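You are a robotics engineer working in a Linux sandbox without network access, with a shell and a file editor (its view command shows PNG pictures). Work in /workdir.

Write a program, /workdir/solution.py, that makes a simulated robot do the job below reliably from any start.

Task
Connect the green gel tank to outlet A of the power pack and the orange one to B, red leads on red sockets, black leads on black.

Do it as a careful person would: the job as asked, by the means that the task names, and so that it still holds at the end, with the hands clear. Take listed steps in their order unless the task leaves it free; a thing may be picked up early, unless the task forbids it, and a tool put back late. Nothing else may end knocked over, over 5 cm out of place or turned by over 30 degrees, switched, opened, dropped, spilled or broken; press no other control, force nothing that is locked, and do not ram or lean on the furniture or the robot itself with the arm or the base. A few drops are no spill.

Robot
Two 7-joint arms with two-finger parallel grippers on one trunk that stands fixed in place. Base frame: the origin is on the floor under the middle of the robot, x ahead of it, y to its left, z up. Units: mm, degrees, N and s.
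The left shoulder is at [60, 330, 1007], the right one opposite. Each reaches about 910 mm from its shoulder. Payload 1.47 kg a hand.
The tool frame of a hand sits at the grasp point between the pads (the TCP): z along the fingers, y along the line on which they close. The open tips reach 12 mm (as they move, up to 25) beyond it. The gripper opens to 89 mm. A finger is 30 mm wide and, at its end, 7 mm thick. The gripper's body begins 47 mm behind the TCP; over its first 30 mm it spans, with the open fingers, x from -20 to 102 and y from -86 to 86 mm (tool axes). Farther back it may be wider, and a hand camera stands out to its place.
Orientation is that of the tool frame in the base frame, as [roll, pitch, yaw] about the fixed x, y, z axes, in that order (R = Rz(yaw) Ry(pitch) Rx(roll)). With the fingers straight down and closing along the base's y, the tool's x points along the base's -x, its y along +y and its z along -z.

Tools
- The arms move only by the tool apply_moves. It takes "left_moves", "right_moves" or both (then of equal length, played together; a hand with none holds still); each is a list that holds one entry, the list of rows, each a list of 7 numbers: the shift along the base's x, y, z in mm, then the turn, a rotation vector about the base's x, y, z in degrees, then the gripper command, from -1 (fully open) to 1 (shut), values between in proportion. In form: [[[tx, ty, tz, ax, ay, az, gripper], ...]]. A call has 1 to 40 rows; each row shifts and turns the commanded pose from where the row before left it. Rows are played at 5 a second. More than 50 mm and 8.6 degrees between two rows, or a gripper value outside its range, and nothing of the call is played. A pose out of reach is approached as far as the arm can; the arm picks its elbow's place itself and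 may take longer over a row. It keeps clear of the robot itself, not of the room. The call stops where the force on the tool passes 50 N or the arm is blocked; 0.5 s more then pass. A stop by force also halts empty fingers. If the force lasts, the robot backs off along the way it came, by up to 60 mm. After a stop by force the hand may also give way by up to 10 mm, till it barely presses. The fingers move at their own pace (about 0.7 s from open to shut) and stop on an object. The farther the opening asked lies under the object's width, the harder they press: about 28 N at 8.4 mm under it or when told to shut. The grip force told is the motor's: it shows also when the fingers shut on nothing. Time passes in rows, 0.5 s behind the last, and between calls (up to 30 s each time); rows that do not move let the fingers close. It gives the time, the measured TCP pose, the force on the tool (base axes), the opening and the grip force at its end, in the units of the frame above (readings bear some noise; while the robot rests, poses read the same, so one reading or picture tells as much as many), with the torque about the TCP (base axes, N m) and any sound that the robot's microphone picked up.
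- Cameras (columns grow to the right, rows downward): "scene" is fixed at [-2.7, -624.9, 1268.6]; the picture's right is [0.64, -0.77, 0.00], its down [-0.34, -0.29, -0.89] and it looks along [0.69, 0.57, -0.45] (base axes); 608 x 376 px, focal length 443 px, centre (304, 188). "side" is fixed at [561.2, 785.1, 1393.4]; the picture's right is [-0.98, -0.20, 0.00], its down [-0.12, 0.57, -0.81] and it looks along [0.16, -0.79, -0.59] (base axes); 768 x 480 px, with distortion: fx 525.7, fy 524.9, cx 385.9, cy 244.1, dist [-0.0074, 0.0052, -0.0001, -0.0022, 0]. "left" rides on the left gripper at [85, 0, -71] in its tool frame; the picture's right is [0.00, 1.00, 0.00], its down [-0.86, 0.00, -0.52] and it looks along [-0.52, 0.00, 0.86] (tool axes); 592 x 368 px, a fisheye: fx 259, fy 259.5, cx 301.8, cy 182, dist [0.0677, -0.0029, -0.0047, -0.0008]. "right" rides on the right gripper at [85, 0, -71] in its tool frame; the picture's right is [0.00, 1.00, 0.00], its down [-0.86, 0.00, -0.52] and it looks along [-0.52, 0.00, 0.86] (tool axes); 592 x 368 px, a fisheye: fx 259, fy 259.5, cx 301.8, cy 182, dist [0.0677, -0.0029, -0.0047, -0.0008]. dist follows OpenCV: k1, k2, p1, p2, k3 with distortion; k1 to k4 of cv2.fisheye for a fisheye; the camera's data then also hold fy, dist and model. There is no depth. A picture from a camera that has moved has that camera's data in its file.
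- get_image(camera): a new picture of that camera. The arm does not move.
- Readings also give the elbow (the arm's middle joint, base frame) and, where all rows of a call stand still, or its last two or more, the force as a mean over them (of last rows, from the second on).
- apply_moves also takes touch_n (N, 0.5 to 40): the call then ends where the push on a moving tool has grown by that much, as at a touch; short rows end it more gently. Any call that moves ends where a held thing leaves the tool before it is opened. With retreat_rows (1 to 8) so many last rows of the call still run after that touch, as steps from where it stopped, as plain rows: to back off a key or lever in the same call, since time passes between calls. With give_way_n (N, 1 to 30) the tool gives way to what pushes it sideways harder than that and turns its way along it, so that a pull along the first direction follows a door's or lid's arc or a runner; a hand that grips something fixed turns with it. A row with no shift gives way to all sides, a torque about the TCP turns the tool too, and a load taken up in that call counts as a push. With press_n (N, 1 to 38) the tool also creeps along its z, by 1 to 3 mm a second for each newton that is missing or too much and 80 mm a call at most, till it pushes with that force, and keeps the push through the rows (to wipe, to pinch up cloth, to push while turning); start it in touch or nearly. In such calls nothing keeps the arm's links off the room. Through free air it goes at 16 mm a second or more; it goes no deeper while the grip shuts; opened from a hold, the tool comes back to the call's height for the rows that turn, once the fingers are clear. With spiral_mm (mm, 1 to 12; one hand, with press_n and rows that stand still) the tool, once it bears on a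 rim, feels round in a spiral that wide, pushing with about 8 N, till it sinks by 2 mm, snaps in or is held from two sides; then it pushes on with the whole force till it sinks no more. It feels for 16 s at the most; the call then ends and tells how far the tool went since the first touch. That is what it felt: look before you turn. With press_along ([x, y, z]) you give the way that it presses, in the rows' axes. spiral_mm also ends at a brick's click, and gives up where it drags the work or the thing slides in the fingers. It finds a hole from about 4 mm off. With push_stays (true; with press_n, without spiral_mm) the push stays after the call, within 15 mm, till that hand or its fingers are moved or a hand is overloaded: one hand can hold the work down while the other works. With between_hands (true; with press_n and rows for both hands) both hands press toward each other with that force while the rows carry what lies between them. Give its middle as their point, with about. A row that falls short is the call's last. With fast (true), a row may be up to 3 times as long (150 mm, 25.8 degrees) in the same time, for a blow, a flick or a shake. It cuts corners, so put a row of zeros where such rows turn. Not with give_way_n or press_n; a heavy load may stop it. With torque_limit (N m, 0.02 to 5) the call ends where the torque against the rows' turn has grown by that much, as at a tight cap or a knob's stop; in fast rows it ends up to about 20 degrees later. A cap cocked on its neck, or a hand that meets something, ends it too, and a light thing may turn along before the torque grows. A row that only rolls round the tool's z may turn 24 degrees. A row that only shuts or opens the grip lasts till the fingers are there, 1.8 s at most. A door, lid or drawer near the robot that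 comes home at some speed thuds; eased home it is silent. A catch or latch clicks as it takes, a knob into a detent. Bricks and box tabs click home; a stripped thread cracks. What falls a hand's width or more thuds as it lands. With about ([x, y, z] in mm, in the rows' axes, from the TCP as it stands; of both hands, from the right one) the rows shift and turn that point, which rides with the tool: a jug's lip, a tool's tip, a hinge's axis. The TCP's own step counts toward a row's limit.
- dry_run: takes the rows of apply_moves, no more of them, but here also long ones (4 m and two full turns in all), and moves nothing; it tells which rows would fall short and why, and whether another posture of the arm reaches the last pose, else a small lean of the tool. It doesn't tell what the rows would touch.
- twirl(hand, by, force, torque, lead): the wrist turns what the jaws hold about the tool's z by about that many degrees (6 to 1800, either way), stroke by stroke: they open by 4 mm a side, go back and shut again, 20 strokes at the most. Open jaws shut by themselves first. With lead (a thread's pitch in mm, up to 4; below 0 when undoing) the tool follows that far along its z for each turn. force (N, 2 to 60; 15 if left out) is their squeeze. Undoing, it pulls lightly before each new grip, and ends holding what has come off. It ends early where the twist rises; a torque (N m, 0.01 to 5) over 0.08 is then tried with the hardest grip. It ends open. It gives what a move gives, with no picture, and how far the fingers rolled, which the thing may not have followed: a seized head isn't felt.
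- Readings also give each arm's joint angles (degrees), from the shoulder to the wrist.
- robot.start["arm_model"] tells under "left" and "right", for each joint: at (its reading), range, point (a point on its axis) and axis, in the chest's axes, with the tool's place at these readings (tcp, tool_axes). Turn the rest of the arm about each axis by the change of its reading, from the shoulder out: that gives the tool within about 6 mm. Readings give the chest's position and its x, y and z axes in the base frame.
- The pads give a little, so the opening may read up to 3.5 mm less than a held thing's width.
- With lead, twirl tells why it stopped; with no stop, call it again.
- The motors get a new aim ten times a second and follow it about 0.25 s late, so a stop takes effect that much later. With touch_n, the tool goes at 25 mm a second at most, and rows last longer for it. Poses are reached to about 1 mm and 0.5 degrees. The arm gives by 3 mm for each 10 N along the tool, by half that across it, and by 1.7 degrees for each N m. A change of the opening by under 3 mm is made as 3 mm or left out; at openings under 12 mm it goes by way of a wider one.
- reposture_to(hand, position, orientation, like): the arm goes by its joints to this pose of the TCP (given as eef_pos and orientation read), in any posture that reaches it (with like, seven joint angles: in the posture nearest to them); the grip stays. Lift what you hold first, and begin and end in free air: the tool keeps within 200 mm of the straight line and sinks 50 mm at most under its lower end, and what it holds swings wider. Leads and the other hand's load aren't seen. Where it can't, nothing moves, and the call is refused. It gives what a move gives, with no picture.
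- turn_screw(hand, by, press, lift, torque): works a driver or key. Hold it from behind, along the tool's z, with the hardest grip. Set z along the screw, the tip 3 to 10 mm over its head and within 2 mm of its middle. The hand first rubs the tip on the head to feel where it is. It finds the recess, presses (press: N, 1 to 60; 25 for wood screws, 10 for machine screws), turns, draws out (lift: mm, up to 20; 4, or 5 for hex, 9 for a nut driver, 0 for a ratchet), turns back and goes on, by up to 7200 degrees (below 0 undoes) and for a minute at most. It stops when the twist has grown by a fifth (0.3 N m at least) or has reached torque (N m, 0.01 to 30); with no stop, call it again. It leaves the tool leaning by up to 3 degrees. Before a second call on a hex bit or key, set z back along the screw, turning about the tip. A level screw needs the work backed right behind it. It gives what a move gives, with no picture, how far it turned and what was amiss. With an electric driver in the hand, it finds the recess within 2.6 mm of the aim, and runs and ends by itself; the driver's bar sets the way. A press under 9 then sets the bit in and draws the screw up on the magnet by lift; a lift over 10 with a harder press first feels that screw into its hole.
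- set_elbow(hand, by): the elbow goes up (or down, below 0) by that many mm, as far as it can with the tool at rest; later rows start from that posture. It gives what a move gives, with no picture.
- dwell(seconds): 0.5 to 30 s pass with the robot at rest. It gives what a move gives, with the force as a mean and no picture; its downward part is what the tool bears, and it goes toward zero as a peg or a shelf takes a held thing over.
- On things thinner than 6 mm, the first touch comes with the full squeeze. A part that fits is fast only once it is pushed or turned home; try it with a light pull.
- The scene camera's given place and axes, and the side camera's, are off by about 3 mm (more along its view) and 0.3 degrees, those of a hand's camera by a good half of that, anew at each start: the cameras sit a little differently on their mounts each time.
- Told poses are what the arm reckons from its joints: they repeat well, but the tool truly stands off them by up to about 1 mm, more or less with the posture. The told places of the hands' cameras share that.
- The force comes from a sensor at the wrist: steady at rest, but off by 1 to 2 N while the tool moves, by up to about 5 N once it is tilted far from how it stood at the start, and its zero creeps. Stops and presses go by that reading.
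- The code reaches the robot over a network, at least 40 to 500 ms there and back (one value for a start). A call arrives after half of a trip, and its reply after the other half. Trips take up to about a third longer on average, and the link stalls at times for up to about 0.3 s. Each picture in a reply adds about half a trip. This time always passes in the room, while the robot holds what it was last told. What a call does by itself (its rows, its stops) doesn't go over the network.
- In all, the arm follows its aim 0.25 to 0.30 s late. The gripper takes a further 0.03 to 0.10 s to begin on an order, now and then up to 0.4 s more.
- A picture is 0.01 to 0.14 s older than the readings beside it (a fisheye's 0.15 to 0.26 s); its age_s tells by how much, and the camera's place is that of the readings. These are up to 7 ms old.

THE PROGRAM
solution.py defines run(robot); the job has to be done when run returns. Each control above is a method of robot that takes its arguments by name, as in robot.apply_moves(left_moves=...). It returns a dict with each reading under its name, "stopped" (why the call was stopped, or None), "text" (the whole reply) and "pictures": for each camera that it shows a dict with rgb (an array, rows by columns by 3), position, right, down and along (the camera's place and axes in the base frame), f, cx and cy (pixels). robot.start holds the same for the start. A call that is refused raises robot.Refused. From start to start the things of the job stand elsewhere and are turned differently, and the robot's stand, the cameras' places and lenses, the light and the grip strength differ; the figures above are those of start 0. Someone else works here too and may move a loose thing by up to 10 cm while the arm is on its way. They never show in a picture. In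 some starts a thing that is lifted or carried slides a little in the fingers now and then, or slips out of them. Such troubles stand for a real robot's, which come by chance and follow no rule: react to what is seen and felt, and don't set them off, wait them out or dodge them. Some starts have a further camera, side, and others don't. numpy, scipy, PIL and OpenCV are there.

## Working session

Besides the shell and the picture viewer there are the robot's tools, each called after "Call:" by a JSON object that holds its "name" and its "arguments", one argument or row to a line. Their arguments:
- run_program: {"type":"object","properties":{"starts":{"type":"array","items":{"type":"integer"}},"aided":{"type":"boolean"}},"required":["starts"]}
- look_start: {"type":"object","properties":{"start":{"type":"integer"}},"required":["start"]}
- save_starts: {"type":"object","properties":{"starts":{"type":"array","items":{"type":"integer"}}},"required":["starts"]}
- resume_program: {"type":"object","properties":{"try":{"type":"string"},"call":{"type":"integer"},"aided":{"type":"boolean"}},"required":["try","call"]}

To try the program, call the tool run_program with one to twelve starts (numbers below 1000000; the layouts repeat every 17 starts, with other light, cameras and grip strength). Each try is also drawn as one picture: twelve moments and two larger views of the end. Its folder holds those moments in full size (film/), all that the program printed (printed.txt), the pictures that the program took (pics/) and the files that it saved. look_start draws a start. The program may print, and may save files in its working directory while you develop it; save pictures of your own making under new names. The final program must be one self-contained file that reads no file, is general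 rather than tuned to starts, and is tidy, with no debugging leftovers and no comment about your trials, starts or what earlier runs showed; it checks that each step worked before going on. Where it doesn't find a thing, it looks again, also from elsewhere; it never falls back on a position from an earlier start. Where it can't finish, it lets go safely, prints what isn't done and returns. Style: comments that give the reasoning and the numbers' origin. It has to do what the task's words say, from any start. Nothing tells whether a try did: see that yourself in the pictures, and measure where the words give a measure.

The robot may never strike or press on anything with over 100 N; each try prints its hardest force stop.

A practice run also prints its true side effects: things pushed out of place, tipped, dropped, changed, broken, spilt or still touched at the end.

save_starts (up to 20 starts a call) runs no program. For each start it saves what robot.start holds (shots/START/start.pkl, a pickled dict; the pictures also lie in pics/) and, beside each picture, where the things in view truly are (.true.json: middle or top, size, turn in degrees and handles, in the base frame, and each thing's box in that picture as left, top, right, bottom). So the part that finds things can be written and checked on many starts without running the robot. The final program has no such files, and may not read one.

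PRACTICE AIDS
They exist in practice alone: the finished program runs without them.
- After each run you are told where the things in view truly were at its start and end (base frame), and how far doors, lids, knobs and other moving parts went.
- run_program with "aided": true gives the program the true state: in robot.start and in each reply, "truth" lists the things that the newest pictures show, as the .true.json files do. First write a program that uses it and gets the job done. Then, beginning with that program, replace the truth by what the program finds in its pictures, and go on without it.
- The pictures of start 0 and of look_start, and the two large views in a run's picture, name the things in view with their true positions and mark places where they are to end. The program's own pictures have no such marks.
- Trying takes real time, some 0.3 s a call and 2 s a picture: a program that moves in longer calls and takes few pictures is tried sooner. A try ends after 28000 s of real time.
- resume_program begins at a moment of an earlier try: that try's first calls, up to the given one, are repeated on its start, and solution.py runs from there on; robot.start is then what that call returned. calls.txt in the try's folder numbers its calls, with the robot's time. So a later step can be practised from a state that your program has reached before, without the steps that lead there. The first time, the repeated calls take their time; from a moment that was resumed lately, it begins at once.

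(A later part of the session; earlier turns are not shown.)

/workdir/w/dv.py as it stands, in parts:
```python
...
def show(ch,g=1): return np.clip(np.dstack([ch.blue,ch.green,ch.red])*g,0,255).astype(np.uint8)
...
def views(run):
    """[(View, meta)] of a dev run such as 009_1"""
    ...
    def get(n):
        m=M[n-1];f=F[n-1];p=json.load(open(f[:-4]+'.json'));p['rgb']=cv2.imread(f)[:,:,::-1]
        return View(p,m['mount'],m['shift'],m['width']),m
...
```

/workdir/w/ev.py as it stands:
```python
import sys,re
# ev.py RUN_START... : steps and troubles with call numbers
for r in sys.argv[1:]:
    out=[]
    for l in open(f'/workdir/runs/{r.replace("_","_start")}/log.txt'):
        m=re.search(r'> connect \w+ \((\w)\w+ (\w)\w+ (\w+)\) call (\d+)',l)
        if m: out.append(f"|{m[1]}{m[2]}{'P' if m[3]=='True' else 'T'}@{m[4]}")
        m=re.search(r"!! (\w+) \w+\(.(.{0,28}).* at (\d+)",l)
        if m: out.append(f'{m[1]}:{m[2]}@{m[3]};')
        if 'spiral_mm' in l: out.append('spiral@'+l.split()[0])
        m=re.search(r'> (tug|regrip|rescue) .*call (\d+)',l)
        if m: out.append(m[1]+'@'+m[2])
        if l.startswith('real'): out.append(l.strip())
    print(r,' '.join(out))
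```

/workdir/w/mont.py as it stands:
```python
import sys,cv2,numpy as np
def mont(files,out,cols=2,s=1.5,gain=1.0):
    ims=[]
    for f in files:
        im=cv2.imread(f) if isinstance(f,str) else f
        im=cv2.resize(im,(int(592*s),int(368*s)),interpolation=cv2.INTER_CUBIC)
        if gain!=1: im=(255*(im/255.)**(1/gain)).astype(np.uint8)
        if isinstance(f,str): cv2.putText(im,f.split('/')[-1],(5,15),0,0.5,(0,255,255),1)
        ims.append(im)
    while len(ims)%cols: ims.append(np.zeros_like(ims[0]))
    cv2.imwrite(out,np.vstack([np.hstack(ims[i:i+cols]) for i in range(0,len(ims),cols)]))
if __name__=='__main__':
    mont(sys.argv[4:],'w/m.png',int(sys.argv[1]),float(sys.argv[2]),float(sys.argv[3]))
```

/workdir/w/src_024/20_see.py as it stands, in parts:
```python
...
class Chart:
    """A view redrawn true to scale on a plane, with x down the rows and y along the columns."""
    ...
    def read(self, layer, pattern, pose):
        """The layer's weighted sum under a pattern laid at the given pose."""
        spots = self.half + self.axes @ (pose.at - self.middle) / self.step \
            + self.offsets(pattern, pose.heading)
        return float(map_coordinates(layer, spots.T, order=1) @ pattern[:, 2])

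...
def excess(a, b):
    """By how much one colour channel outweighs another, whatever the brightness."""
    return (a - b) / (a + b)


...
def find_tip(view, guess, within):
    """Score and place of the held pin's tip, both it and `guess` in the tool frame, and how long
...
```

```bash
cd /workdir && cat src/20_see.py
```

```text
# ---------------------------------------------------------------------------------------- seeing

def finger_points(width):
    """Corners of both fingers' outlines in the tool frame, one array for each finger."""
    return [np.array([(sx * half, side * (width / 2 + y), z) for z, reach, half in FINGER
                      for y in (0, reach) for sx in (-1, 1)]) for side in (-1, 1)]


class View:
    """A hand camera's picture with its fisheye model."""

    def __init__(self, picture, mount, shift, width):
        """`mount` is the camera's told place and axes on the tool, `shift` what it is off by."""
        self.eye = np.array(picture['position'], float)
        self.axes = np.column_stack([picture[k] for k in ('right', 'down', 'along')])
        self.focal = np.array([picture['f'], picture.get('fy', picture['f'])])
        self.centre = np.array([picture['cx'], picture['cy']])
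        self.dist = np.array(picture['dist'], float)
        self.tool = self.axes @ mount[1].T
        self.tcp = self.eye - self.tool @ mount[0]
        self.eye += self.tool @ shift
        # Table, floor and walls are grey, so the median tint of the picture is the colour cast.
        rgb = np.asarray(picture['rgb'], np.float32)
        lit = rgb[rgb.min(axis=2) > 25]
        self.rgb = rgb / np.median(lit / lit.mean(axis=1, keepdims=True), axis=0)
        # The black fingers look like black plugs, so what they cover counts as unseen.
        self.open = np.ones(rgb.shape[:2], np.uint8)
        for finger in finger_points(width):
            for k in range(0, len(finger) - 4, 4):
                corners = self.pixels(self.tcp + finger[k:k + 8] @ self.tool.T)
                cv2.fillConvexPoly(self.open, cv2.convexHull(np.int32(corners)), 0)
        self.open = cv2.erode(self.open, np.ones((7, 7), np.uint8))     # and 3 px of blur

    def pixels(self, points):
        q = (points - self.eye) @ self.axes
        off = np.hypot(q[..., 0], q[..., 1])
        angle = np.arctan2(off, q[..., 2])
        bent = angle * np.polyval([*self.dist[3::-1], 1], angle ** 2)
        pixels = q[..., :2] * (bent / np.maximum(off, 1e-9))[..., None] * self.focal + self.centre
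        return np.where(angle[..., None] < 1.5, pixels, pixels * 9)     # the model ends near 90 deg

    def onto(self, point, plane, normal):
        """Where the line of sight through `point` meets the plane through `plane`."""
        ray = point - self.eye
        return self.eye + ray * ((plane - self.eye) @ normal) / (ray @ normal)


class Chart:
    """A view redrawn true to scale on a plane, with x down the rows and y along the columns."""

    def __init__(self, view, middle, half, step, axes=(X, Y)):
        self.middle, self.step, self.axes = np.array(middle, float), step, np.array(axes)
        self.half = np.round(np.array(half) / step).astype(int)
        rows, columns = np.mgrid[-self.half[0]:self.half[0] + 1, -self.half[1]:self.half[1] + 1]
        points = self.middle + np.dstack([rows, columns]) * step @ self.axes
        pixels = view.pixels(points).astype(np.float32)
        rgb = cv2.remap(view.rgb, pixels, None, cv2.INTER_CUBIC, borderMode=cv2.BORDER_REPLICATE)
        # The offset keeps the grain in dark parts from showing as colour.
        self.red, self.green, self.blue = np.maximum(rgb, 0).transpose(2, 0, 1) + 6
        rim = np.linalg.norm((pixels - view.centre) / view.focal, axis=2) > 1.12    # lens's edge
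        self.seen = (cv2.remap(view.open, pixels, None, cv2.INTER_NEAREST) > 0) & ~rim

    def darkness(self, widest):
        """0 to 1: how much darker than their surroundings things up to `widest` across are.

        Green is used because red and black leads are equally dark in it."""
        size = int(widest / self.step) | 1
        ground = cv2.morphologyEx(cv2.GaussianBlur(self.green, (0, 0), 1.2 / self.step), cv2.MORPH_CLOSE,
                                  cv2.getStructuringElement(cv2.MORPH_ELLIPSE, (size, size)))
        return np.clip(1 - self.green / ground, 0, 1) * self.seen

    def offsets(self, pattern, turn):
        c, s = np.cos(np.radians(turn)), np.sin(np.radians(turn))
        return pattern[:, :2] @ [[c, s], [-s, c]] / self.step

    def read(self, layer, pattern, pose):
        """The layer's weighted sum under a pattern laid at the given pose."""
        spots = self.half + self.axes @ (pose.at - self.middle) / self.step \
            + self.offsets(pattern, pose.heading)
        return float(map_coordinates(layer, spots.T, order=1) @ pattern[:, 2])

    def response(self, layer, pattern, turn):
        """What `read` gives at every pixel."""
        spots = np.round(self.offsets(pattern, turn)).astype(int)
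        reach = np.abs(spots).max(axis=0)
        kernel = np.zeros(2 * reach + 1, np.float32)
        np.add.at(kernel, tuple((spots + reach).T), pattern[:, 2])
        return cv2.filter2D(np.float32(layer), -1, kernel, borderType=cv2.BORDER_REPLICATE)

    def matches(self, parts, turns=(0,), apart=10):
        """Yields (score, pose) of a thing, the best first.

        Its parts are pairs of layer and pattern.  The weakest part gives the score, so that all
        of them have to be there; all together then settle the pose."""
        best = np.full(self.seen.shape, -np.inf, np.float32)
        best_turn = np.zeros_like(best)
        for turn in turns:
            weakest = np.min([self.response(*part, turn) for part in parts], axis=0)
            best_turn[weakest > best] = turn
            best = np.maximum(best, weakest)

        def pose(x):
            return Pose(self.middle + x[:2] @ self.axes, x[2] if len(turns) > 1 else turns[0])

        while True:
            peak = np.unravel_index(best.argmax(), best.shape)
            start = np.r_[(peak - self.half) * self.step, best_turn[peak]]
            simplex = start + np.vstack([np.zeros(3), np.diag([self.step, self.step, 3])])
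            fit = minimize(lambda x: -sum(self.read(*part, pose(x)) for part in parts), start,
                           method='Nelder-Mead', options={'initial_simplex': simplex, 'maxfev': 200})
            yield float(best[peak]), pose(fit.x)
            cv2.circle(best, (int(peak[1]), int(peak[0])), int(apart / self.step), -9, -1)


def patch(xs, ys, weight, pitch=1.0):
    """Points (x, y, weight) that fill a rectangle and share the weight."""
    x, y = np.meshgrid(*(np.linspace(a, b, int(abs(b - a) / pitch) + 1) for a, b in (xs, ys)))
    return np.column_stack([x.ravel(), y.ravel(), np.full(x.size, weight / x.size)])


def both_sides(xs, ys, weight, pitch=1.0):
    half = patch(xs, ys, weight / 2, pitch)
    return np.vstack([half, half * [1, -1, 1]])


def arc(radii, start, weight, span=60):
    points = [r * toward(a)[:2] for r in radii for a in range(start, start + span, 15)]
    return np.column_stack([points, np.full(len(points), weight / len(points))])


def excess(a, b):
    """By how much one colour channel outweighs another, whatever the brightness."""
    return (a - b) / (a + b)


def lid_pattern():
    """The whole lid, and a 6 mm band on each side of its edge that pins the edge down."""
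    long, wide = TANK_HALF
    parts = [patch((-long, long), (-wide, wide), 0.5, 4)]
    for offset, weight in ((-1, 0.125), (1, -0.125)):
        band = np.array([1, 6]) * offset
        ends = patch(long + band, (-wide, wide), weight / 2, 2)
        parts += [both_sides((-long, long), wide + band, weight, 2), ends, ends * [-1, 1, 1]]
    return np.vstack(parts)


def find_tank(view, colour, middle, half):
    """Score (1: all of it in plain view) and pose of a lid in the plane of `middle`.

    The heading points to the red post."""
    chart = Chart(view, middle, half, 2)
    warm, yellow = excess(chart.red, chart.green), excess(chart.green, chart.blue)
    # The lids reach 0.25 in this measure, their glow on the white pack 0.08.
    tint = np.minimum(warm if colour == 'orange' else -warm, yellow)
    lid = np.clip((tint - 0.12) / 0.05, -1, 1) * chart.seen
    score, tank = next(chart.matches([(lid, lid_pattern())], range(-90, 90, 4)))
    redness = {}
    for heading in (tank.heading, tank.heading + 180):
        post = tank.at + POST_ALONG['red'] * toward(heading) + (POST_TOP - LID_TOP) * UP
        top = Chart(view, post, (9, 9), 1)
        redness[heading] = np.median(excess(top.red, top.green))
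    return score, Pose(tank.at, wrap(max(redness, key=redness.get)))


def find_pack(view, middle, half):
    """Score and pose of the pack's top; the heading points from its face to its back.

    It is known by its vents: six dark lines of 140 mm, from 3 to 53 mm behind the middle."""
    chart = Chart(view, middle, half, 1.25)
    vents = [patch((x - 1, x + 1), (-68, 68), 1 / 6) for x in range(3, 54, 10)]
    ribs = [patch((x - 1, x + 1), (-68, 68), -1 / 7) for x in range(-2, 59, 10)]
    plain = [both_sides((0, 56), (72, 80), -0.15), both_sides((0, 56), (60, 68), 0.15),
             patch((-14, -4), (-68, 68), -0.2), patch((60, 68), (-68, 68), -0.2)]
    return next(chart.matches([(chart.darkness(9), np.vstack(vents + ribs + plain))],
                              np.arange(-45, 46, 1.5)))


def find_edge(view, start, outward):
    """How far the bare table goes on from `start`, up to 300 mm: its shade is even till there."""
    chart = Chart(view, start + 160 * outward, (120, 160), 1, (X, outward))
    # The median along the table's depth leaves only narrow dips of the cables, which are closed.
    shade = grey_closing(np.median(np.log(chart.green), axis=0), 13)
    # Within 10 mm a soft shadow changes the shade by a tenth, the drop to the floor by a half.
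    steps = np.flatnonzero(np.abs(shade[10:] - shade[:-10]) > 0.25)
    return min(steps[0] + 10, 300) if steps.size else 300


# A plug as seen from above, about its middle, with x from the pin to the cable: a dark barrel with
# light flanks that ends at the pin and goes on as a thin cable, and the pin's yellow.
BARREL = np.vstack([patch((-11, 17), (-4.5, 4.5), 1), both_sides((-11, 17), (8, 11), -0.8),
                    both_sides((-26, -15), (3.5, 6), -0.3), patch((20, 40), (-1.5, 1.5), 0.2),
                    both_sides((26, 40), (5, 8), -0.2)])
BRASS = [np.vstack([patch((-27, -15), (-1.2, 1.2), 1), patch((-27, -15), flank, -1)])
         for flank in ((4, 6), (-6, -4))]
CORE = patch((-10, 16), (-4, 4), 1)
FINGER_ROOM = both_sides((-10, 23), (8.5, 19), 1)


def find_plugs(view, middle, half, axes=(X, Y)):
    """The free plugs that lie in a plane through `middle`."""
    chart = Chart(view, middle, half, 1, axes)
    dark = np.clip((chart.darkness(35) - 0.2) / 0.3, 0, 1)      # a lead gives 0.6, its shadow 0.2
    yellow = np.minimum(chart.red, chart.green) - chart.blue
    brass = np.clip(yellow / cv2.blur(chart.green, (25, 25)), 0, 0.25) * chart.seen * 6
    parts = [(dark, BARREL)] * 2 + [(brass, pattern) for pattern in BRASS]
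    plugs = []
    for count, (score, pose) in enumerate(chart.matches(parts, range(-180, 180, 10), apart=11)):
        if score < 0.2 or count == 40:
            return plugs
        # A pin that points down looks dull, but a clear barrel, which gives 1.1, makes up for it.
        score = max(score, chart.read(dark, BARREL, pose) - 0.5)
        redness = chart.read(excess(chart.red, chart.green), CORE, pose)
        if score > 0.4 and chart.read(dark, CORE, pose) > 0.68 \
                and all(norm(pose.at - p.at) > 9 for p in plugs):
            plugs.append(Plug(*pose, 'red' if redness > 0.25 else 'black', score,
                              chart.read(np.float32(dark > 0.7), FINGER_ROOM, pose)))


def find_hole(view, guess, inward):
    """Score, place and colour of the empty socket near `guess`, on a face square to `inward`.

    Its mouth is a light ring, 2.9 mm in radius, round a dark hole."""
    across = unit(view.tool[:, 1] - inward * (view.tool[:, 1] @ inward))
    chart = Chart(view, guess, (22, 18), 0.3, (np.cross(inward, across), across))
    light = np.log(cv2.GaussianBlur(chart.green + chart.blue, (0, 0), 1))
    # Every sixth of the ring has to be lighter than both sides of it, which no edge or letter is.
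    sixths = [np.vstack([arc([2.6, 2.9, 3.2], start, 1), arc(beside, start, -1)])
              for start in range(0, 360, 60) for beside in ([0.6, 1.2], [4.6, 5.2])]
    score, hole = next(chart.matches([(light, sixth) for sixth in sixths]))
    redness = chart.read(excess(chart.red, chart.green), arc([5, 6], 0, 1, 360), hole)
    return score, hole.at, 'red' if redness > 0.25 else 'black'


def find_tip(view, guess, within):
    """Score and place of the held pin's tip, both it and `guess` in the tool frame, and how long
    a piece of the pin shows before the barrel.

    One view leaves its depth open: it is taken to lie at the guess's tool z."""
    chart = Chart(view, view.tcp + view.tool @ guess, (within + 15, 7), 0.3, view.tool.T[:2])
    brass = excess(np.minimum(chart.red, chart.green), chart.blue)
    end = np.vstack([patch((0.3, 4), (-1, 1), 1, 0.5), patch((-4, -0.3), (-1, 1), -1, 0.5)])
    sides = [np.vstack([patch((1.5, 5), (-1, 1), 1, 0.5), patch((1.5, 5), ys, -1, 0.5)])
             for ys in ((3, 4), (-4, -3))]
    for score, seen in chart.matches([(brass, part) for part in (end, end, *sides)], apart=2):
        tip = view.tool.T @ (seen.at - view.tcp)
        # The jaws hold the plug in their middle, or beside a cable that they caught with it.
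        if abs(tip[1]) < 2.5 and abs(tip[0] - guess[0]) < within or score < 0:
            break
    along = [chart.read(brass, patch((x, x), (-1, 1), 1, 0.5), seen) for x in np.arange(1.5, 15, 0.25)]
    return score, tip, 1.5 + 0.25 * np.sum(np.minimum.accumulate(along) > np.median(along[:10]) / 2)


def find_camera_shift(view, width):
    """Score, and the shift of the camera on its mount that makes it see the fingertips in place.

    A camera sits up to 4 mm off, which would use up the play between the jaws and a plug."""
    middle = np.array([13.8, 0, FINGERTIP])     # of the fingertips' corners on the camera's side
    chart = Chart(view, view.tcp + view.tool @ middle, (9, 22), 0.3, view.tool.T[:2])
    end = np.vstack([patch((-2, -0.3), (2, 5), -1, 0.5), patch((0.3, 2), (2, 5), 1, 0.5)])
    pad = np.vstack([patch((-8, -1), (1, 2.7), -1, 0.5), patch((-8, -1), (-1.3, 0.4), 1, 0.5)])
    edges = [(edge + [0, width / 2, 0]) * [1, side, 1] for edge in (end, pad) for side in (-1, 1)]
    score, seen = next(chart.matches([(np.log(chart.green), edge) for edge in edges]))
    return score, middle - view.tool.T @ (seen.at - view.tcp)


def nearest_point(*sights):
    """The point nearest to some (eye, point) lines of sight, and by how much they miss it."""
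    across = [np.eye(3) - np.outer(p - eye, p - eye) / norm(p - eye) ** 2 for eye, p in sights]
    point = np.linalg.solve(sum(across), sum(m @ eye for m, (eye, _) in zip(across, sights)))
    return point, sum(norm(m @ (point - eye)) for m, (eye, _) in zip(across, sights))


def same_plug(plugs, at):
    """The one that is meant at this place; a plug's shadow may lie nearer, but it scores less."""
    return min(plugs, key=lambda plug: norm(plug.at - at) - 25 * plug.score)


def fit_plug(views, plug):
    """The plug in space, from a view from above and one from aside; None if they do not agree.

    Each view shows it best in a plane that holds its axis and faces the camera.  The axis is where
    the two planes of sight through the plug meet."""
    at, axis = plug.at, toward(plug.heading)
    for _ in range(3):
        sights, normals = [], []
        for view in views:
            axes = np.array([axis, unit(np.cross(at - view.eye, axis))])
            seen = [other for other in find_plugs(view, at, (70, 70), axes)
                    if other.colour == plug.colour and abs(other.heading) < 50]
            if not seen:
                return None
            other = same_plug(seen, at)
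            sights.append((view.eye, other.at))
            normals.append(np.cross(other.at - view.eye, toward(other.heading)[:2] @ axes))
        at, miss = nearest_point(*sights)
        axis = unit(np.cross(*normals) * (np.cross(*normals) @ axis))
    if miss > 4:
        return None
    return plug._replace(at=at, heading=heading_of(axis), tilt=float(np.degrees(np.arcsin(axis[2]))))
```

```bash
cd /workdir && cat src/40_bench.py; cat w/dev.py; cat w/res.py; cat mk.sh
```

```text
# ------------------------------------------------------------------------------ where things are

Socket = namedtuple('Socket', 'tank colour on_pack')


def describe(socket):
    place = f'outlet {"AB"[socket.tank == "orange"]}' if socket.on_pack else f'the {socket.tank} tank'
    return f'{socket.colour} socket of {place}'


def lying_height(tilt):
    """How high a plug's middle is when it rests on its barrel's rims or on its 4 mm pin's tip."""
    sin, cos = np.sin(np.radians(tilt)), np.cos(np.radians(tilt))
    return max(ahead * sin + radius * cos
               for ahead, radius in ((TIP_TO_MIDDLE, 2), (13, PLUG_RADIUS), (-19, PLUG_RADIUS)))


def box_distance(points, pose, half, top):
    """How far points lie outside a box that stands on the table; below zero inside."""
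    along, across = toward(pose.heading), toward(pose.heading + 90)
    out = np.column_stack([np.abs((points - pose.at) @ along) - half[0],
                           np.abs((points - pose.at) @ across) - half[1], points[:, 2] - top])
    return np.linalg.norm(np.maximum(out, 0), axis=1) + np.minimum(out.max(axis=1), 0)


def gripper_points():
    """Points on the outside of the gripper, its jaws ready for a plug, in the tool frame."""
    points = [np.linspace(finger[k], finger[k + 4], 6)
              for finger in finger_points(JAWS) for k in range(len(finger) - 4)]
    points.append([(104, y, -69) for y in (-25, 25)] + [(-54, y, -84) for y in (-30, 30)])
    return np.vstack(points)            # the last are the camera and the box on the other side


class Bench:
    """What is known of the table, the pack, the tanks and the plugs that are in."""

    GRIPPER = gripper_points()

    def __init__(self):
        self.table = None
        self.pack = None
        self.tanks = {}
        self.seated = set()

    def level(self, point, height):
        return np.array([point[0], point[1], self.table + height])

    def mouth(self, socket):
        """The middle of a socket's mouth, and the way into it."""
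        if socket.on_pack:
            inward, left = toward(self.pack.heading), toward(self.pack.heading + 90)
            at = self.pack.at - PACK_HALF[0] * inward + SOCKET_LEFT[socket[:2]] * left
            return self.level(at, SOCKET_HEIGHT), inward
        tank = self.tanks[socket.tank]
        return self.level(tank.at + POST_ALONG[socket.colour] * toward(tank.heading), POST_TOP), -UP

    def clearance(self, points):
        """The least distance from these points to the pack, the tanks and the seated plugs."""
        boxes = [(self.pack, PACK_HALF, PACK_TOP)]
        for name, tank in self.tanks.items():
            boxes.append((tank, TANK_HALF, LID_TOP))
            for colour in POST_ALONG:
                post = Socket(name, colour, False)
                # A seated plug and the upright start of its cable stand 70 mm above the post.
                boxes.append((Pose(self.mouth(post)[0], tank.heading), (13, 13),
                              POST_TOP + 70 * (post in self.seated)))
        for socket in self.seated:
            if socket.on_pack:
                at, inward = self.mouth(socket)
                boxes.append((Pose(at - 21 * inward, self.pack.heading), (21, 6), SOCKET_HEIGHT + 6))
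        return min(box_distance(points, pose, half, self.table + top).min()
                   for pose, half, top in boxes)

    def room(self, at, angles):
        return self.clearance(at + self.GRIPPER @ tool_axes(angles).T)

    def survey(self, views):
        """Finds both tanks, the pack between them and the table's height in a view of each side.

        Gives the tanks' colours, or None."""
        def best_tank(view, names, heights):
            return max(((*find_tank(view, name, [*view.tcp[:2] + [80, 0], z], (280, 330)), name)
                        for name in names for z in heights), key=lambda found: found[0])

        # A lid has its true size only in a chart at its true height.
        lids = [best_tank(view, ('green', 'orange'), view.tcp[2] - np.arange(150, 330, 25))
                for view in views]
        names = [name for _, _, name in lids]
        if min(score for score, _, _ in lids) < 0.4 or names[0] == names[1]:
            return None
        # The two views of the pack's top then give the height to a few millimetres.
        top = (lids[0][1].at + lids[1][1].at) / 2 + (PACK_TOP - LID_TOP) * UP
        for _ in range(2):
            packs = [find_pack(view, top, (220, 200)) for view in views]
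            top, miss = nearest_point(*((view.eye, pack.at) for view, (_, pack) in zip(views, packs)))
        if min(score for score, _ in packs) < 0.17 or miss > 12:
            return None
        self.table = top[2] - PACK_TOP
        self.pack = Pose(top, np.mean([pack.heading for _, pack in packs]))
        for view, name in zip(views, names):
            self.tanks[name] = best_tank(view, [name], [self.table + LID_TOP])[1]
        return names

    def track_tank(self, view, name):
        """Follows a tank, which may have been moved by up to 10 cm, if enough of it is seen."""
        known = self.tanks[name]
        score, tank = find_tank(view, name, self.level(known.at, LID_TOP), (230, 180))
        if score > 0.4:
            self.tanks[name] = Pose(tank.at, known.heading + wrap(2 * (tank.heading - known.heading)) / 2)

    def track_pack(self, view):
        score, pack = find_pack(view, self.level(self.pack.at, PACK_TOP), (190, 200))
        if score > 0.17:
            self.pack = pack
        return score > 0.17

    def free_plugs(self, view, middle, half):
        """Plugs in a level plane, without those that would lie behind something solid."""
        return [plug for plug in find_plugs(view, middle, half)
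                if self.clearance(np.linspace(plug.at, view.eye, 60)[1:]) > 0]



# ======== development logging (never in the final build) ========
import pickle as _pk, time as _time, traceback as _tb, base64 as _b64
np.set_printoptions(precision=1, suppress=True, linewidth=250)
_log = open('log.txt', 'w', buffering=1)
_S = {'n': 0, 'calls': 0, 'truth': None, 'depth': 0, 'views': [], 'states': {}, 'W': []}
def _f(x):
    if isinstance(x, (Hand,)): return x.name
    if isinstance(x, (Worker,)): return x.hand.name
    if isinstance(x, (Bench,)): return ''
    if isinstance(x, View): return 'v%d' % x.n
    if isinstance(x, (float, np.floating)): return '%.2f' % x
    if isinstance(x, np.ndarray): return str(x).replace('  ', ' ')
    if isinstance(x, (tuple, list)): return '(' + ' '.join(_f(y) for y in x) + ')'
    return str(x)
def _w(*a): _log.write(' ' * _S['depth'] + ' '.join(_f(x) for x in a) + '\n')
def _plain(x):
    if isinstance(x, (np.ndarray, np.generic)): return ('A', x.tolist())
    if isinstance(x, tuple) and hasattr(x, '_fields'): return ('N', type(x).__name__, [_plain(y) for y in x])
    if isinstance(x, dict): return ('D', {k: _plain(v) for k, v in x.items()})
    if isinstance(x, (tuple, list, set)): return ('L', type(x).__name__, [_plain(y) for y in x])
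    return ('V', x)
def _back(x):
    if x[0] == 'A': return np.array(x[1]) if isinstance(x[1], list) else x[1]
    if x[0] == 'N': return globals()[x[1]](*[_back(y) for y in x[2]])
    if x[0] == 'D': return {k: _back(v) for k, v in x[1].items()}
    if x[0] == 'L': return {'tuple': tuple, 'list': list, 'set': set}[x[1]](_back(y) for y in x[2])
    return x[1]
def _state(w):
    W = sorted([w, w.helper], key=lambda w: w.hand.name)
    keep = lambda o, skip: {k: v for k, v in vars(o).items() if k not in skip}
    _S['states'][_S['calls']] = _plain(dict(bench=keep(w.bench, ()), hands=[keep(w.hand, ('link',)) for w in W], workers=[keep(w, ('hand', 'bench', 'helper')) for w in W]))
    _pk.dump(_S['states'], open('states.pkl', 'wb'))
def _restore(robot, st):
    st = _back(st); link = Link(robot); bench = Bench(); vars(bench).update(st['bench']); W = []
    for h, w in zip(st['hands'], st['workers']):
        hand = Hand.__new__(Hand); vars(hand).update(h); hand.link = link
        k = Worker(hand, bench); vars(k).update(w); W.append(k)
    W[0].helper, W[1].helper = W[::-1]
    return W, bench
def _wrap(owner, name, enter=False):
    fn = getattr(owner, name) if owner else globals()[name]
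    def g(*a, **k):
        if enter:
            _w('>', name, *a, 'call', _S['calls']); _S['depth'] += 1
            if isinstance(a[0], Worker): _state(a[0])
        try:
            r = fn(*a, **k)
        except Exception as e:
            if not getattr(e, 'seen', 0):
                e.seen = 1; _w('!!', name, repr(e), 'at', _S['calls'], '' if isinstance(e, Trouble) else _tb.format_exc())
            raise
        finally:
            if enter: _S['depth'] -= 1
        if not enter:
            if not (name == 'find_plugs' and len(a) > 3 and a[2] == (70, 70)): _w('=', name, *a, '->', r)
        elif r is not None: _w('<', name, r)
        return r
    if owner: setattr(owner, name, g)
    else: globals()[name] = g
for _n in [n for n in list(globals()) if n.startswith('find_')] + ['fit_plug']: _wrap(None, _n)
for _n in 'wire_tank size_up draw_out unhook lift_off shift_tank come_over hoist lay_out let_go straddle connect pick_up spot_plug close_look grasp carry_to_tank carry_to_pack approach hold_pack release_pack enter push_home put_down withdraw recover feel_height lanes tug regrip free_spot inspect rescue'.split():
    if hasattr(Worker, _n): _wrap(Worker, _n, True)
_re = Hand.raise_elbow
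def _r2(self):
    a = self.read('elbow'); n = _S['calls']; _re(self)
    if n != _S['calls']: _w('e%d' % _S['calls'], a, self.read('elbow'), self.tcp, np.round(self.read('joint angles')).astype(int), self.link.reply['stopped'])
Hand.raise_elbow = _r2
_wrap(Hand, 'unwind'); _wrap(Hand, 'haul'); _wrap(Worker, 'bare_spot')
_play, _look = Hand.play, Hand.look
def _p(self, steps, **o):
    r = _play(self, steps, **o); L = self.link.reply; ot = 'right' if self.name == 'left' else 'left'; F = np.array(L[ot + '_wrist_force'])
    _w('m%d' % _S['calls'], self.name[0], 't%.0f' % L['t'], len(steps), self.tcp, 'F', self.wrench[:3], 'w', '%.1f' % self.read('gripper_width'), *(['O', F, np.array(L[ot + '_eef_pos'])] if norm(F) > 12 else []), 'J', np.round(self.read('joint angles')).astype(int), *[k for k in o if k in ('spiral_mm', 'push_stays')], 'lean%d' % self.lean if self.lean else '', 'TOUCH' if 'changed by' in (L['stopped'] or '') else (L['stopped'] or '')[:120], L.get('heard') or '')
    return r
def _l(self):
    v = _look(self); _S['n'] += 1; v.n = _S['n']
    _S['views'].append(dict(n=v.n, hand=self.name, mount=self.mount, shift=self.camera_shift, width=float(self.read('gripper_width')), truth=_S['truth'], tip=self.tip, call=_S['calls']))
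    _pk.dump(_S['views'], open('views.pkl', 'wb'))
    T = _S['truth'] or []
    _w('v%d' % v.n, self.name, *[(t['name'][0], np.array(t['centre']).astype(int), int(t['yaw']), int(t['tilt'])) for t in T if 'plug' in t['name'] and norm(t['centre'] - v.tcp) < 420])
    if self.holds_plug():
        P = [t for t in T if 'plug' in t['name']]
        if P:
            t = min(P, key=lambda t: norm(t['centre'] - v.tcp)); _w('  held truth centre in tool', v.tool.T @ (t['centre'] - v.tcp), 'tilt', t['tilt'])
    return v
Hand.play, Hand.look = _p, _l
class _R:
    def __init__(s, r): s.r = r; s.start = r.start; s.Refused = r.Refused
    def __getattr__(s, n):
        def g(**k):
            _S['calls'] += 1; r = getattr(s.r, n)(**k)
            if n == 'get_image': _S['truth'] = r.pop('truth', None)
            else: r.pop('truth', None)
            return r
        return g
_run = run
def run(robot):
    t = _time.time()
    try: _run(_R(robot))
    except Exception: _w(_tb.format_exc()); print(_tb.format_exc()[-600:])
    _w('real', _time.time() - t)
# res.py RUN_START CALL 'python using W (workers), bench' -> dev build that goes on from that call's saved state
import sys,pickle,subprocess
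st=pickle.load(open('/workdir/runs/'+sys.argv[1].replace('_','_start')+'/states.pkl','rb'))[int(sys.argv[2])]
code='\n'.join('    '+l for l in sys.argv[3].split('\n'))
open('/workdir/w/extra.py','w').write(f"\ndef _run(robot):\n    _S['calls'] = {sys.argv[2]}\n    W, bench = _restore(robot, {st!r})\n{code}\n")
subprocess.run(['/workdir/mk.sh','w/extra.py'])
#!/bin/bash
# mk.sh = dev build with logging; mk.sh final = clean build
cd /workdir
if [ "$1" = final ]; then cat src/*.py > solution.py; else cat src/*.py w/dev.py $1 > solution.py; fi
python3 -c "import ast;ast.parse(open('solution.py').read())" && (python3 -m pyflakes solution.py 2>/dev/null; wc -l solution.py)
```

```bash
cd /workdir && cat w/vm.py w/dv.py w/lg.py w/ed.py; python3 w/ev.py 024_102012; ls runs | tail -30
```

```text
import sys,pickle,glob,cv2,numpy as np
sys.path.insert(0,'/workdir/w')
from mont import mont
# vm.py cols scale RUN_START:n,n,...
ims=[]
for a in sys.argv[3:]:
    r,ns=a.split(':');d='/workdir/runs/'+r.replace('_','_start');F=[f for f in sorted(glob.glob(d+'/pics/*.png'),key=lambda f:int(f.split('/')[-1].split('_')[0])) if not f.split('/')[-1].startswith('000') and ('left' in f or 'right' in f)]
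    for n in ns.split(','):
        im=cv2.imread(F[int(n)-1]);cv2.putText(im,f'{r} v{n}',(5,15),0,0.5,(0,255,255),1);ims.append(im)
mont(ims,'/workdir/w/m.png',int(sys.argv[1]),float(sys.argv[2]),1.2)
import sys,pickle,glob,numpy as np,cv2,time
exec(open('/workdir/src/10_head.py').read()+open('/workdir/src/20_see.py').read())
def mount_of(s,h):
    p=s['pictures'][h];R=Rotation.from_euler('xyz',s[h+'_orientation'],degrees=True).as_matrix()
    return R.T@(p['position']-np.array(s[h+'_eef_pos'])),R.T@np.column_stack([p[k] for k in('right','down','along')])
def view(f,w):
    r=pickle.load(open(f,'rb'));h=list(r['pictures'])[0];st=int(f.split('_start')[1].split('/')[0])%17
    return View(r['pictures'][h],mount_of(pickle.load(open(f'/workdir/shots/{st}/start.pkl','rb')),h),np.zeros(3),w),r['truth']
def show(ch,g=1): return np.clip(np.dstack([ch.blue,ch.green,ch.red])*g,0,255).astype(np.uint8)
import json
def views(run):
    """[(View, meta)] of a dev run such as 009_1"""
    d='/workdir/runs/'+run.replace('_','_start');M=pickle.load(open(d+'/views.pkl','rb'))
    F=[f for f in sorted(glob.glob(d+'/pics/*.png'),key=lambda f:int(f.split('/')[-1].split('_')[0])) if not f.split('/')[-1].startswith('000') and ('left' in f or 'right' in f)]
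    F=F[len(F)-len(M):]
    def get(n):
        m=M[n-1];f=F[n-1];p=json.load(open(f[:-4]+'.json'));p['rgb']=cv2.imread(f)[:,:,::-1]
        return View(p,m['mount'],m['shift'],m['width']),m
    return get,M
import sys,re
# lg.py RUN_START first last : compact log lines between calls
L=open(f'/workdir/runs/{sys.argv[1].replace("_","_start")}/log.txt').read().split('\n');a,b=int(sys.argv[2]),int(sys.argv[3]);c=0
W=int(sys.argv[4]) if len(sys.argv)>4 else 150
for l in L:
    m=re.search(r'^ *m(\d+) |call (\d+)$',l)
    if m: c=int(m.group(1) or m.group(2))
    if a<=c<=b and 'go_home' not in l:
        l=re.sub(r' +',' ',l.strip()).replace('[ ','[').replace(' ]',']').replace('hand): the force on the tool changed by as much as','TOUCH').replace('hand): ','')
        print(l[:W])
class Ed:
    def __init__(s,n): s.p='/workdir/src/'+n; s.s=open(s.p).read()
    def rep(s,a,b):
        assert s.s.count(a)==1,(s.s.count(a),a); s.s=s.s.replace(a,b)
    def between(s,a,b,new):
        assert s.s.count(a)==1,(s.s.count(a),a)
        i=s.s.index(a); j=s.s.index(b,i) if b else len(s.s); s.s=s.s[:i]+new+s.s[j:]
    def save(s): open(s.p,'w').write(s.s)
024_102012 |gbT@23 |gbP@80 approach:the pin is not seen between @114; |grT@178 |grP@229 enter:the pin met no face beside t@283; enter:the pin met no face beside t@288; |obT@359 |obP@404 |orT@485 |orP@531 real 2783.67
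019_start34015
019_start51007
019_start51015
020_start15
021_start51015
022_start68000
022_start68001
022_start68002
022_start68004
022_start68007
022_start68008
022_start68012
022_start68013
022_start68014
022_start68015
022_start68016
022_start85015
023_start68002
024_start102001
024_start102002
024_start102003
024_start102005
024_start102006
024_start102009
024_start102010
024_start102011
024_start102012
024_start102016
024_start119001
024_start119002
```

```bash
cd /workdir && python3 w/vm.py 3 1 024_119001:20,21,22 024_102012:20,21,22 024_102010:56,57,58
```

```text
(no output)
```

View /workdir/w/m.png

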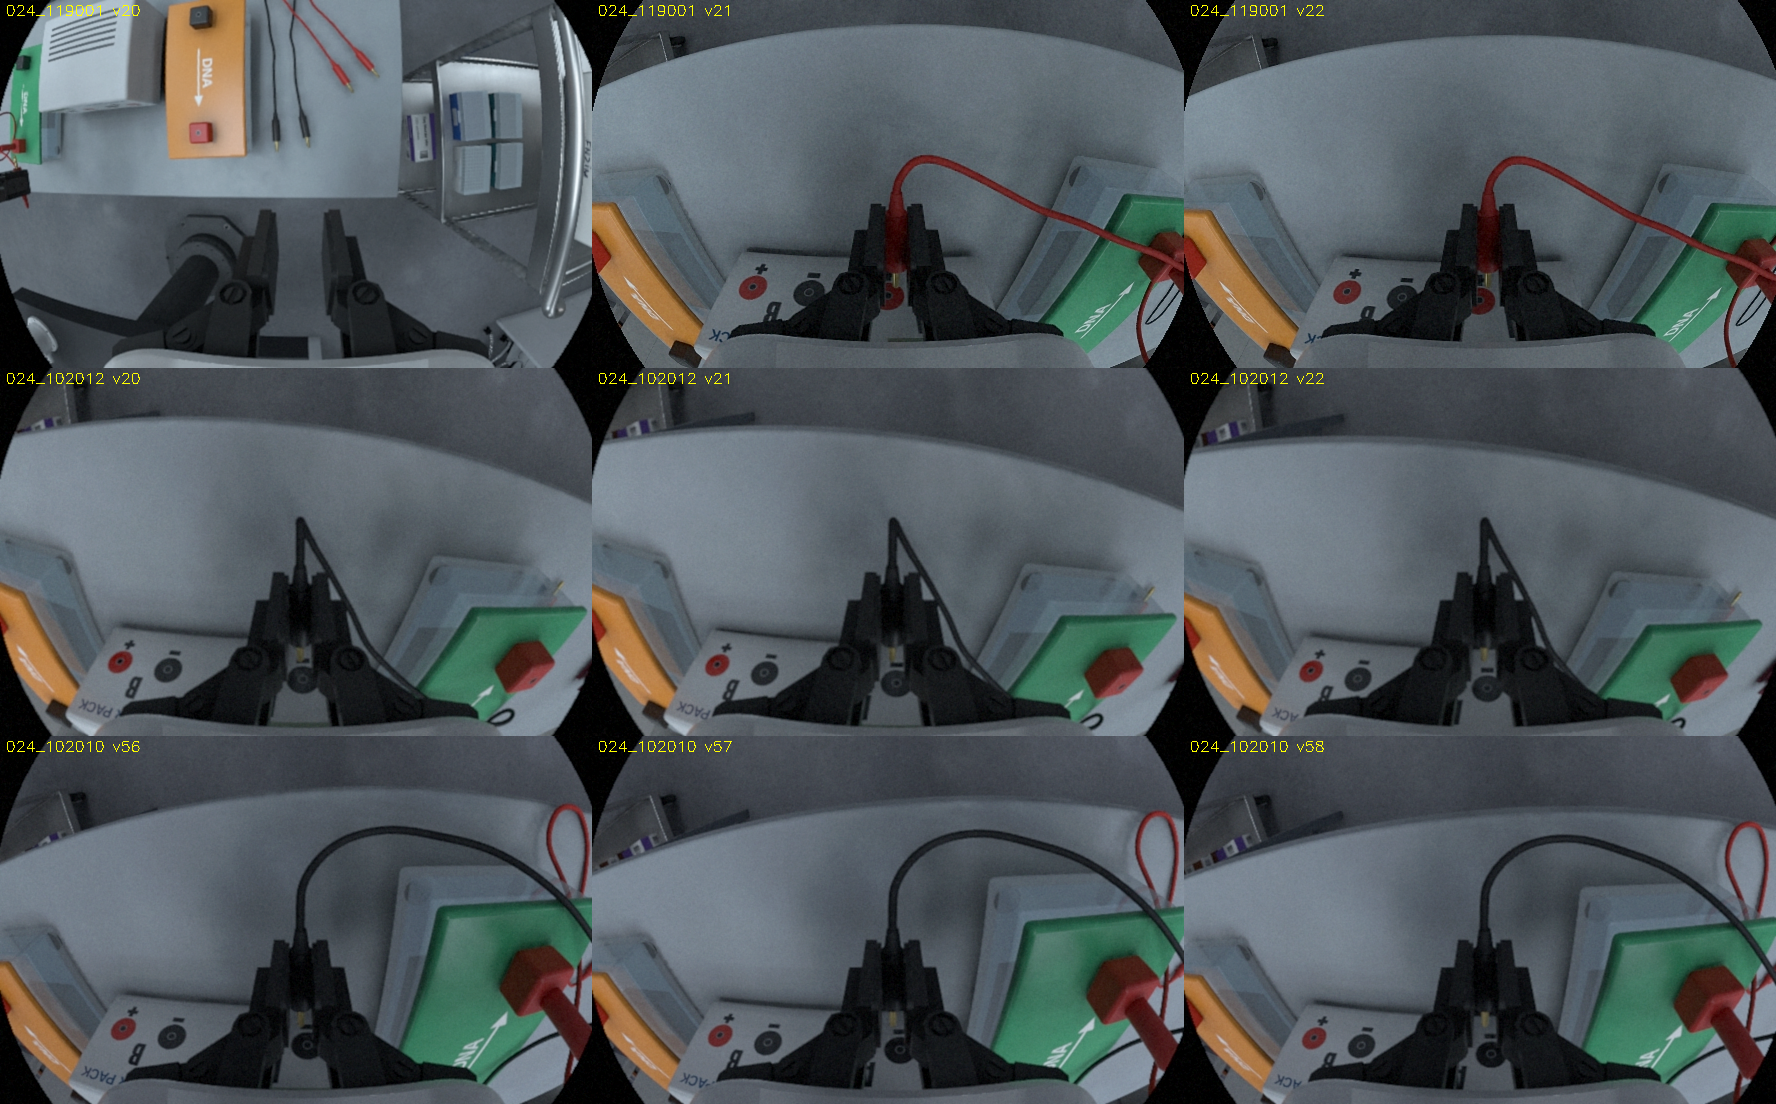

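```bash
cd /workdir && python3 w/lg.py 024_102012 80 116 190
```

```text
> connect left (green black True) call 80
> spot_plug left black call 80
v15 left (r [687 270 746] -65 89) (r [667 310 746] -64 90) (b [740 164 834] -125 1) (b [554 297 746] -92 90)
= find_tank v15 green [666.7 164.5 801.6] (230 180) -> (0.68 ([667.7 164.5 801.6] -180.00))
= find_pack v15 [726.5 -22.4 833.6] (190 200) -> (0.42 ([726.8 -22.3 833.6] 5.77))
= find_plugs v15 [672.9 298.2 745.6] (260 330) -> (([671.9 311.3 745.6] 26.06 red 0.98 0.00 0) ([557.8 297.3 745.6] -2.61 black 0.98 0.00 0) ([692. 269.9 745.6] 24.48 red 0.95 0.09 0))
< spot_plug ([557.8 297.3 745.6] -2.61 black 0.98 0.00 0)
> pick_up left ([557.8 297.3 745.6] -2.61 black 0.98 0.00 0) call 81
> close_look left ([557.8 297.3 745.6] -2.61 black 0.98 0.00 0) call 81
m82 l t165 6 [532. 298.3 860.7] F [-0.8 0. -0.1] w 22.0 J [4 9 0 125 0 46 1]
v16 left (r [687 270 746] -65 89) (r [667 310 746] -64 90) (b [740 164 834] -125 1) (b [554 297 746] -92 90)
= find_plugs v16 [557.8 297.3 745.6] (130 130) -> (([555.7 296.7 745.6] -2.86 black 1.03 0.00 0))
m84 l t168 5 [537.9 428.6 841.4] F [-0.4 -0.1 -0.1] w 22.0 J [-6 13 -6 123 2 44 -16]
v17 left (r [687 270 746] -65 89) (r [667 310 746] -64 90) (b [740 164 834] -125 1) (b [554 297 746] -92 90)
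= fit_plug (v16 v17) ([555.7 296.7 745.6] -2.86 black 1.03 0.00 0) -> ([556.2 296.9 747.7] -2.42 black 1.03 0.00 -2.96)
< close_look ([555.6 296.9 745.6] -2.42 black 1.03 0.00 0)
> grasp left ([555.6 296.9 745.6] -2.42 black 1.03 0.00 0) call 85
> straddle left [562.1 296.6 764.6] (-2.42 0 0) call 85
m86 l t171 5 [561.8 295.1 839.1] F [-0.5 0.3 0.2] w 22.0 J [4 16 0 119 0 45 1]
m87 l t173 4 [561.9 297.2 795.] F [-0.8 0.3 0.5] w 22.0 J [4 21 0 121 0 38 1]
m88 l t174 4 [561.9 297. 778.4] F [-0.8 -0.1 0.1] w 22.0 J [4 23 0 121 0 36 1]
m89 l t176 10 [562.5 296.8 765.3] F [-0.9 0. 0.4] w 22.0 J [4 25 0 121 0 34 2] TOUCH
m90 l t178 1 [562.5 296.8 765.3] F [-1. 0.1 0.2] w 11.2 J [4 25 0 121 0 34 2]
m91 l t179 6 [576.7 296.5 805.6] F [-0.9 0.2 -0.2] w 11.2 J [4 22 0 117 0 41 1]
v18 left (r [688 269 746] -66 89) (r [667 310 746] -64 90) (b [740 164 834] -125 1) (b [568 297 786] -92 90)
held truth centre in tool [-9.7 0.3 19.7] tilt 90
= find_tip v18 [-35.5 0. 20.2] 9 -> (0.14 [-38.9 0.2 20.2] 9.75)
< grasp True
> lift_off left call 92
m93 l t182 6 [606.5 296.6 849.3] F [-0.7 -0.1 0.3] w 11.2 J [4 22 0 108 0 50 1]
= haul left ([606.7 296.5 849.6] None) -> True
> carry_to_pack left (green black True) call 93
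m94 l t185 9 [767.6 293.9 928.8] F [-1.2 -0.1 -0.3] w 10.8 J [4 50 -1 50 0 74 3]
> hoist left 120 130 370 call 94
m95 l t186 3 [787.8 294.2 939.9] F [-1.3 0. -0.3] w 10.8 J [3 51 -1 49 0 70 3]
m96 l t194 17 [787.3 294.1 1109.1] F [-1.6 -0.5 -0.3] w 10.8 J [4 36 -1 52 0 67 3]
= haul left ([787.7 294.5 939.6] (0 10 0)) ([787.7 294.5 1109.6] (0 25 0)) -> True
< hoist True
m97 l t203 22 [598.2 244.6 1083.9] F [-0.6 0.3 0.4] w 10.8 J [9 12 1 84 0 82 10] TOUCH
m98 l t204 5 [598.1 244.6 1083.4] F [-0.6 0.2 0.2] w 10.8 J [9 12 1 84 0 82 10]
m99 l t205 2 [606. 251.9 1088.4] F [-0.4 -0.2 -0.1] w 10.8 J [8 13 0 81 -1 84 8]
m100 l t207 5 [606. 251.9 1088.5] F [-0.5 -0.3 -0.3] w 10.8 J [8 13 0 81 -1 84 8]
m101 l t209 4 [577.6 239.3 1080.3] F [-0.6 0.1 0.2] w 10.8 J [9 10 1 87 0 84 10]
= haul left ([577.7 239.5 1079.6] (0 0 0)) -> True
m102 l t213 17 [577.7 239.3 1059.5] F [-0.5 0.1 0.2] w 11.2 J [1 9 10 90 -2 80 -120]
m103 l t224 25 [553.1 29.4 929.9] F [-0.6 0.3 0.1] w 11.2 J [14 24 21 94 -9 64 -136]
= haul left ([577.7 239.5 1059.6] (-130.67 0 0)) ([551.9 28.2 929.6] (-174.23 0 0)) -> True
> approach left (green black True) call 103
m104 r t225 4 [551.8 -342.1 1029.9] F [-0.4 -0.3 -0.2] w 22.0 J [-2 -12 0 126 1 46 -2]
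v19 right (b [562 31 911] 98 95) (b [605 -308 746] -86 90) (b [608 -353 746] -86 90) (r [646 -417 746] -92 90) (r [645 -462 746] -92 90)
= find_pack v19 [726.8 -22.3 833.6] (190 200) -> (0.38 ([717.6 -21.8 833.6] 6.24))
m106 l t227 2 [552.3 27.8 929.3] F [-0.7 -0.1 -0.3] w 11.2 J [14 24 21 94 -9 64 -136]
m107 l t232 13 [552.2 28.2 801.5] F [-0.7 0.2 0.3] w 10.8 J [15 34 19 101 -14 48 -133]
m108 l t234 5 [572. 31.4 802.2] F [-1.1 -0.2 0.3] w 10.8 J [15 36 19 97 -15 49 -134]
v20 left (r [600 260 746] 78 90) (r [661 323 746] -119 90) (b [740 165 834] -125 0) (b [581 32 785] 99 97) (b [605 -308 746] -86 90) (b [608 -353 746] -86 90)
held truth centre in tool [-9.6 -0.2 17.5] tilt 97
= find_tip v20 [-38.9 0.2 20.2] 8 -> (-0.00 [-49.5 -6.9 20.2] 3.25)
m110 l t236 2 [566.6 29.8 802.6] F [-0.8 0.2 -0.1] w 10.8 J [14 35 19 98 -14 49 -134]
v21 left (r [600 260 746] 78 90) (r [661 323 746] -119 90) (b [740 165 834] -125 0) (b [575 31 785] 99 97) (b [605 -308 746] -86 90) (b [608 -353 746] -86 90)
held truth centre in tool [-8.8 0.4 18.] tilt 97
= find_tip v21 [-38.9 0.2 20.2] 8 -> (-0.00 [-22.4 3.9 20.2] 1.50)
m112 l t238 2 [559.7 29.3 802.2] F [-0.9 0.1 0.] w 10.8 J [15 34 19 100 -15 48 -133]
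v22 left (r [600 260 746] 78 90) (r [661 323 746] -119 90) (b [740 165 834] -125 0) (b [569 31 785] 99 97) (b [605 -308 746] -86 90) (b [608 -353 746] -86 90)
held truth centre in tool [-9.3 0.5 17.5] tilt 97
= find_tip v22 [-38.9 0.2 20.2] 8 -> (-0.00 [-52.5 -6.4 20.2] 2.75)
m114 l t240 2 [553.6 29. 802.2] F [-0.9 0.4 0.] w 10.8 J [14 34 20 101 -14 48 -133]
!! approach Trouble('the pin is not seen between the fingers') at 114
> recover left black call 114
> lay_out left black call 114
m115 l t245 11 [554.1 29. 910.2] F [-0.8 0.4 -0.1] w 10.8 J [12 25 22 95 -10 62 -136]
m116 l t258 30 [608.5 313.8 928.5] F [-1.1 0.1 0.1] w 11.2 J [11 17 -10 102 4 61 -1]
```

```bash
cd /workdir && cat > w/tz.py <<'E'
import sys
exec(open('/workdir/w/dv.py').read())
ims=[]
for a in sys.argv[1:]:
    r,ns=a.split(':');get,M=views(r)
    for n in ns.split(','):
        v,m=get(int(n));g=m['tip']
        ch=Chart(v,v.tcp+v.tool@g,(25,10),0.15,v.tool.T[:2])
        im=show(ch,1.6);b=excess(np.minimum(ch.red,ch.green),ch.blue)
        bi=cv2.cvtColor(np.uint8(np.clip(128+b*500,0,255)),cv2.COLOR_GRAY2BGR)
        s,t,l=find_tip(v,g,8)
        for I in (im,bi):
            cv2.circle(I,(I.shape[1]//2,I.shape[0]//2),2,(255,0,0),-1)
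            p=(int(I.shape[1]//2+(t-g)[1]/0.15),int(I.shape[0]//2+(t-g)[0]/0.15));cv2.circle(I,p,2,(0,0,255),-1)
        o=np.hstack([im,bi]);cv2.putText(o,f'{r[4:]} v{n} {s:.2f} L{l:.1f}',(2,12),0,0.42,(0,255,255),1);ims.append(o)
while len(ims)%6: ims.append(ims[0]*0)
cv2.imwrite('/workdir/w/m.png',np.vstack([np.hstack(ims[i:i+6]) for i in range(0,len(ims),6)]))
E
python3 w/tz.py 024_119001:19,21,22,23 024_102012:18,20,21,22,41,42 024_102010:56,57,58,20,21,22,65,66 024_119002:40,41,42
```

```text
(no output)
```

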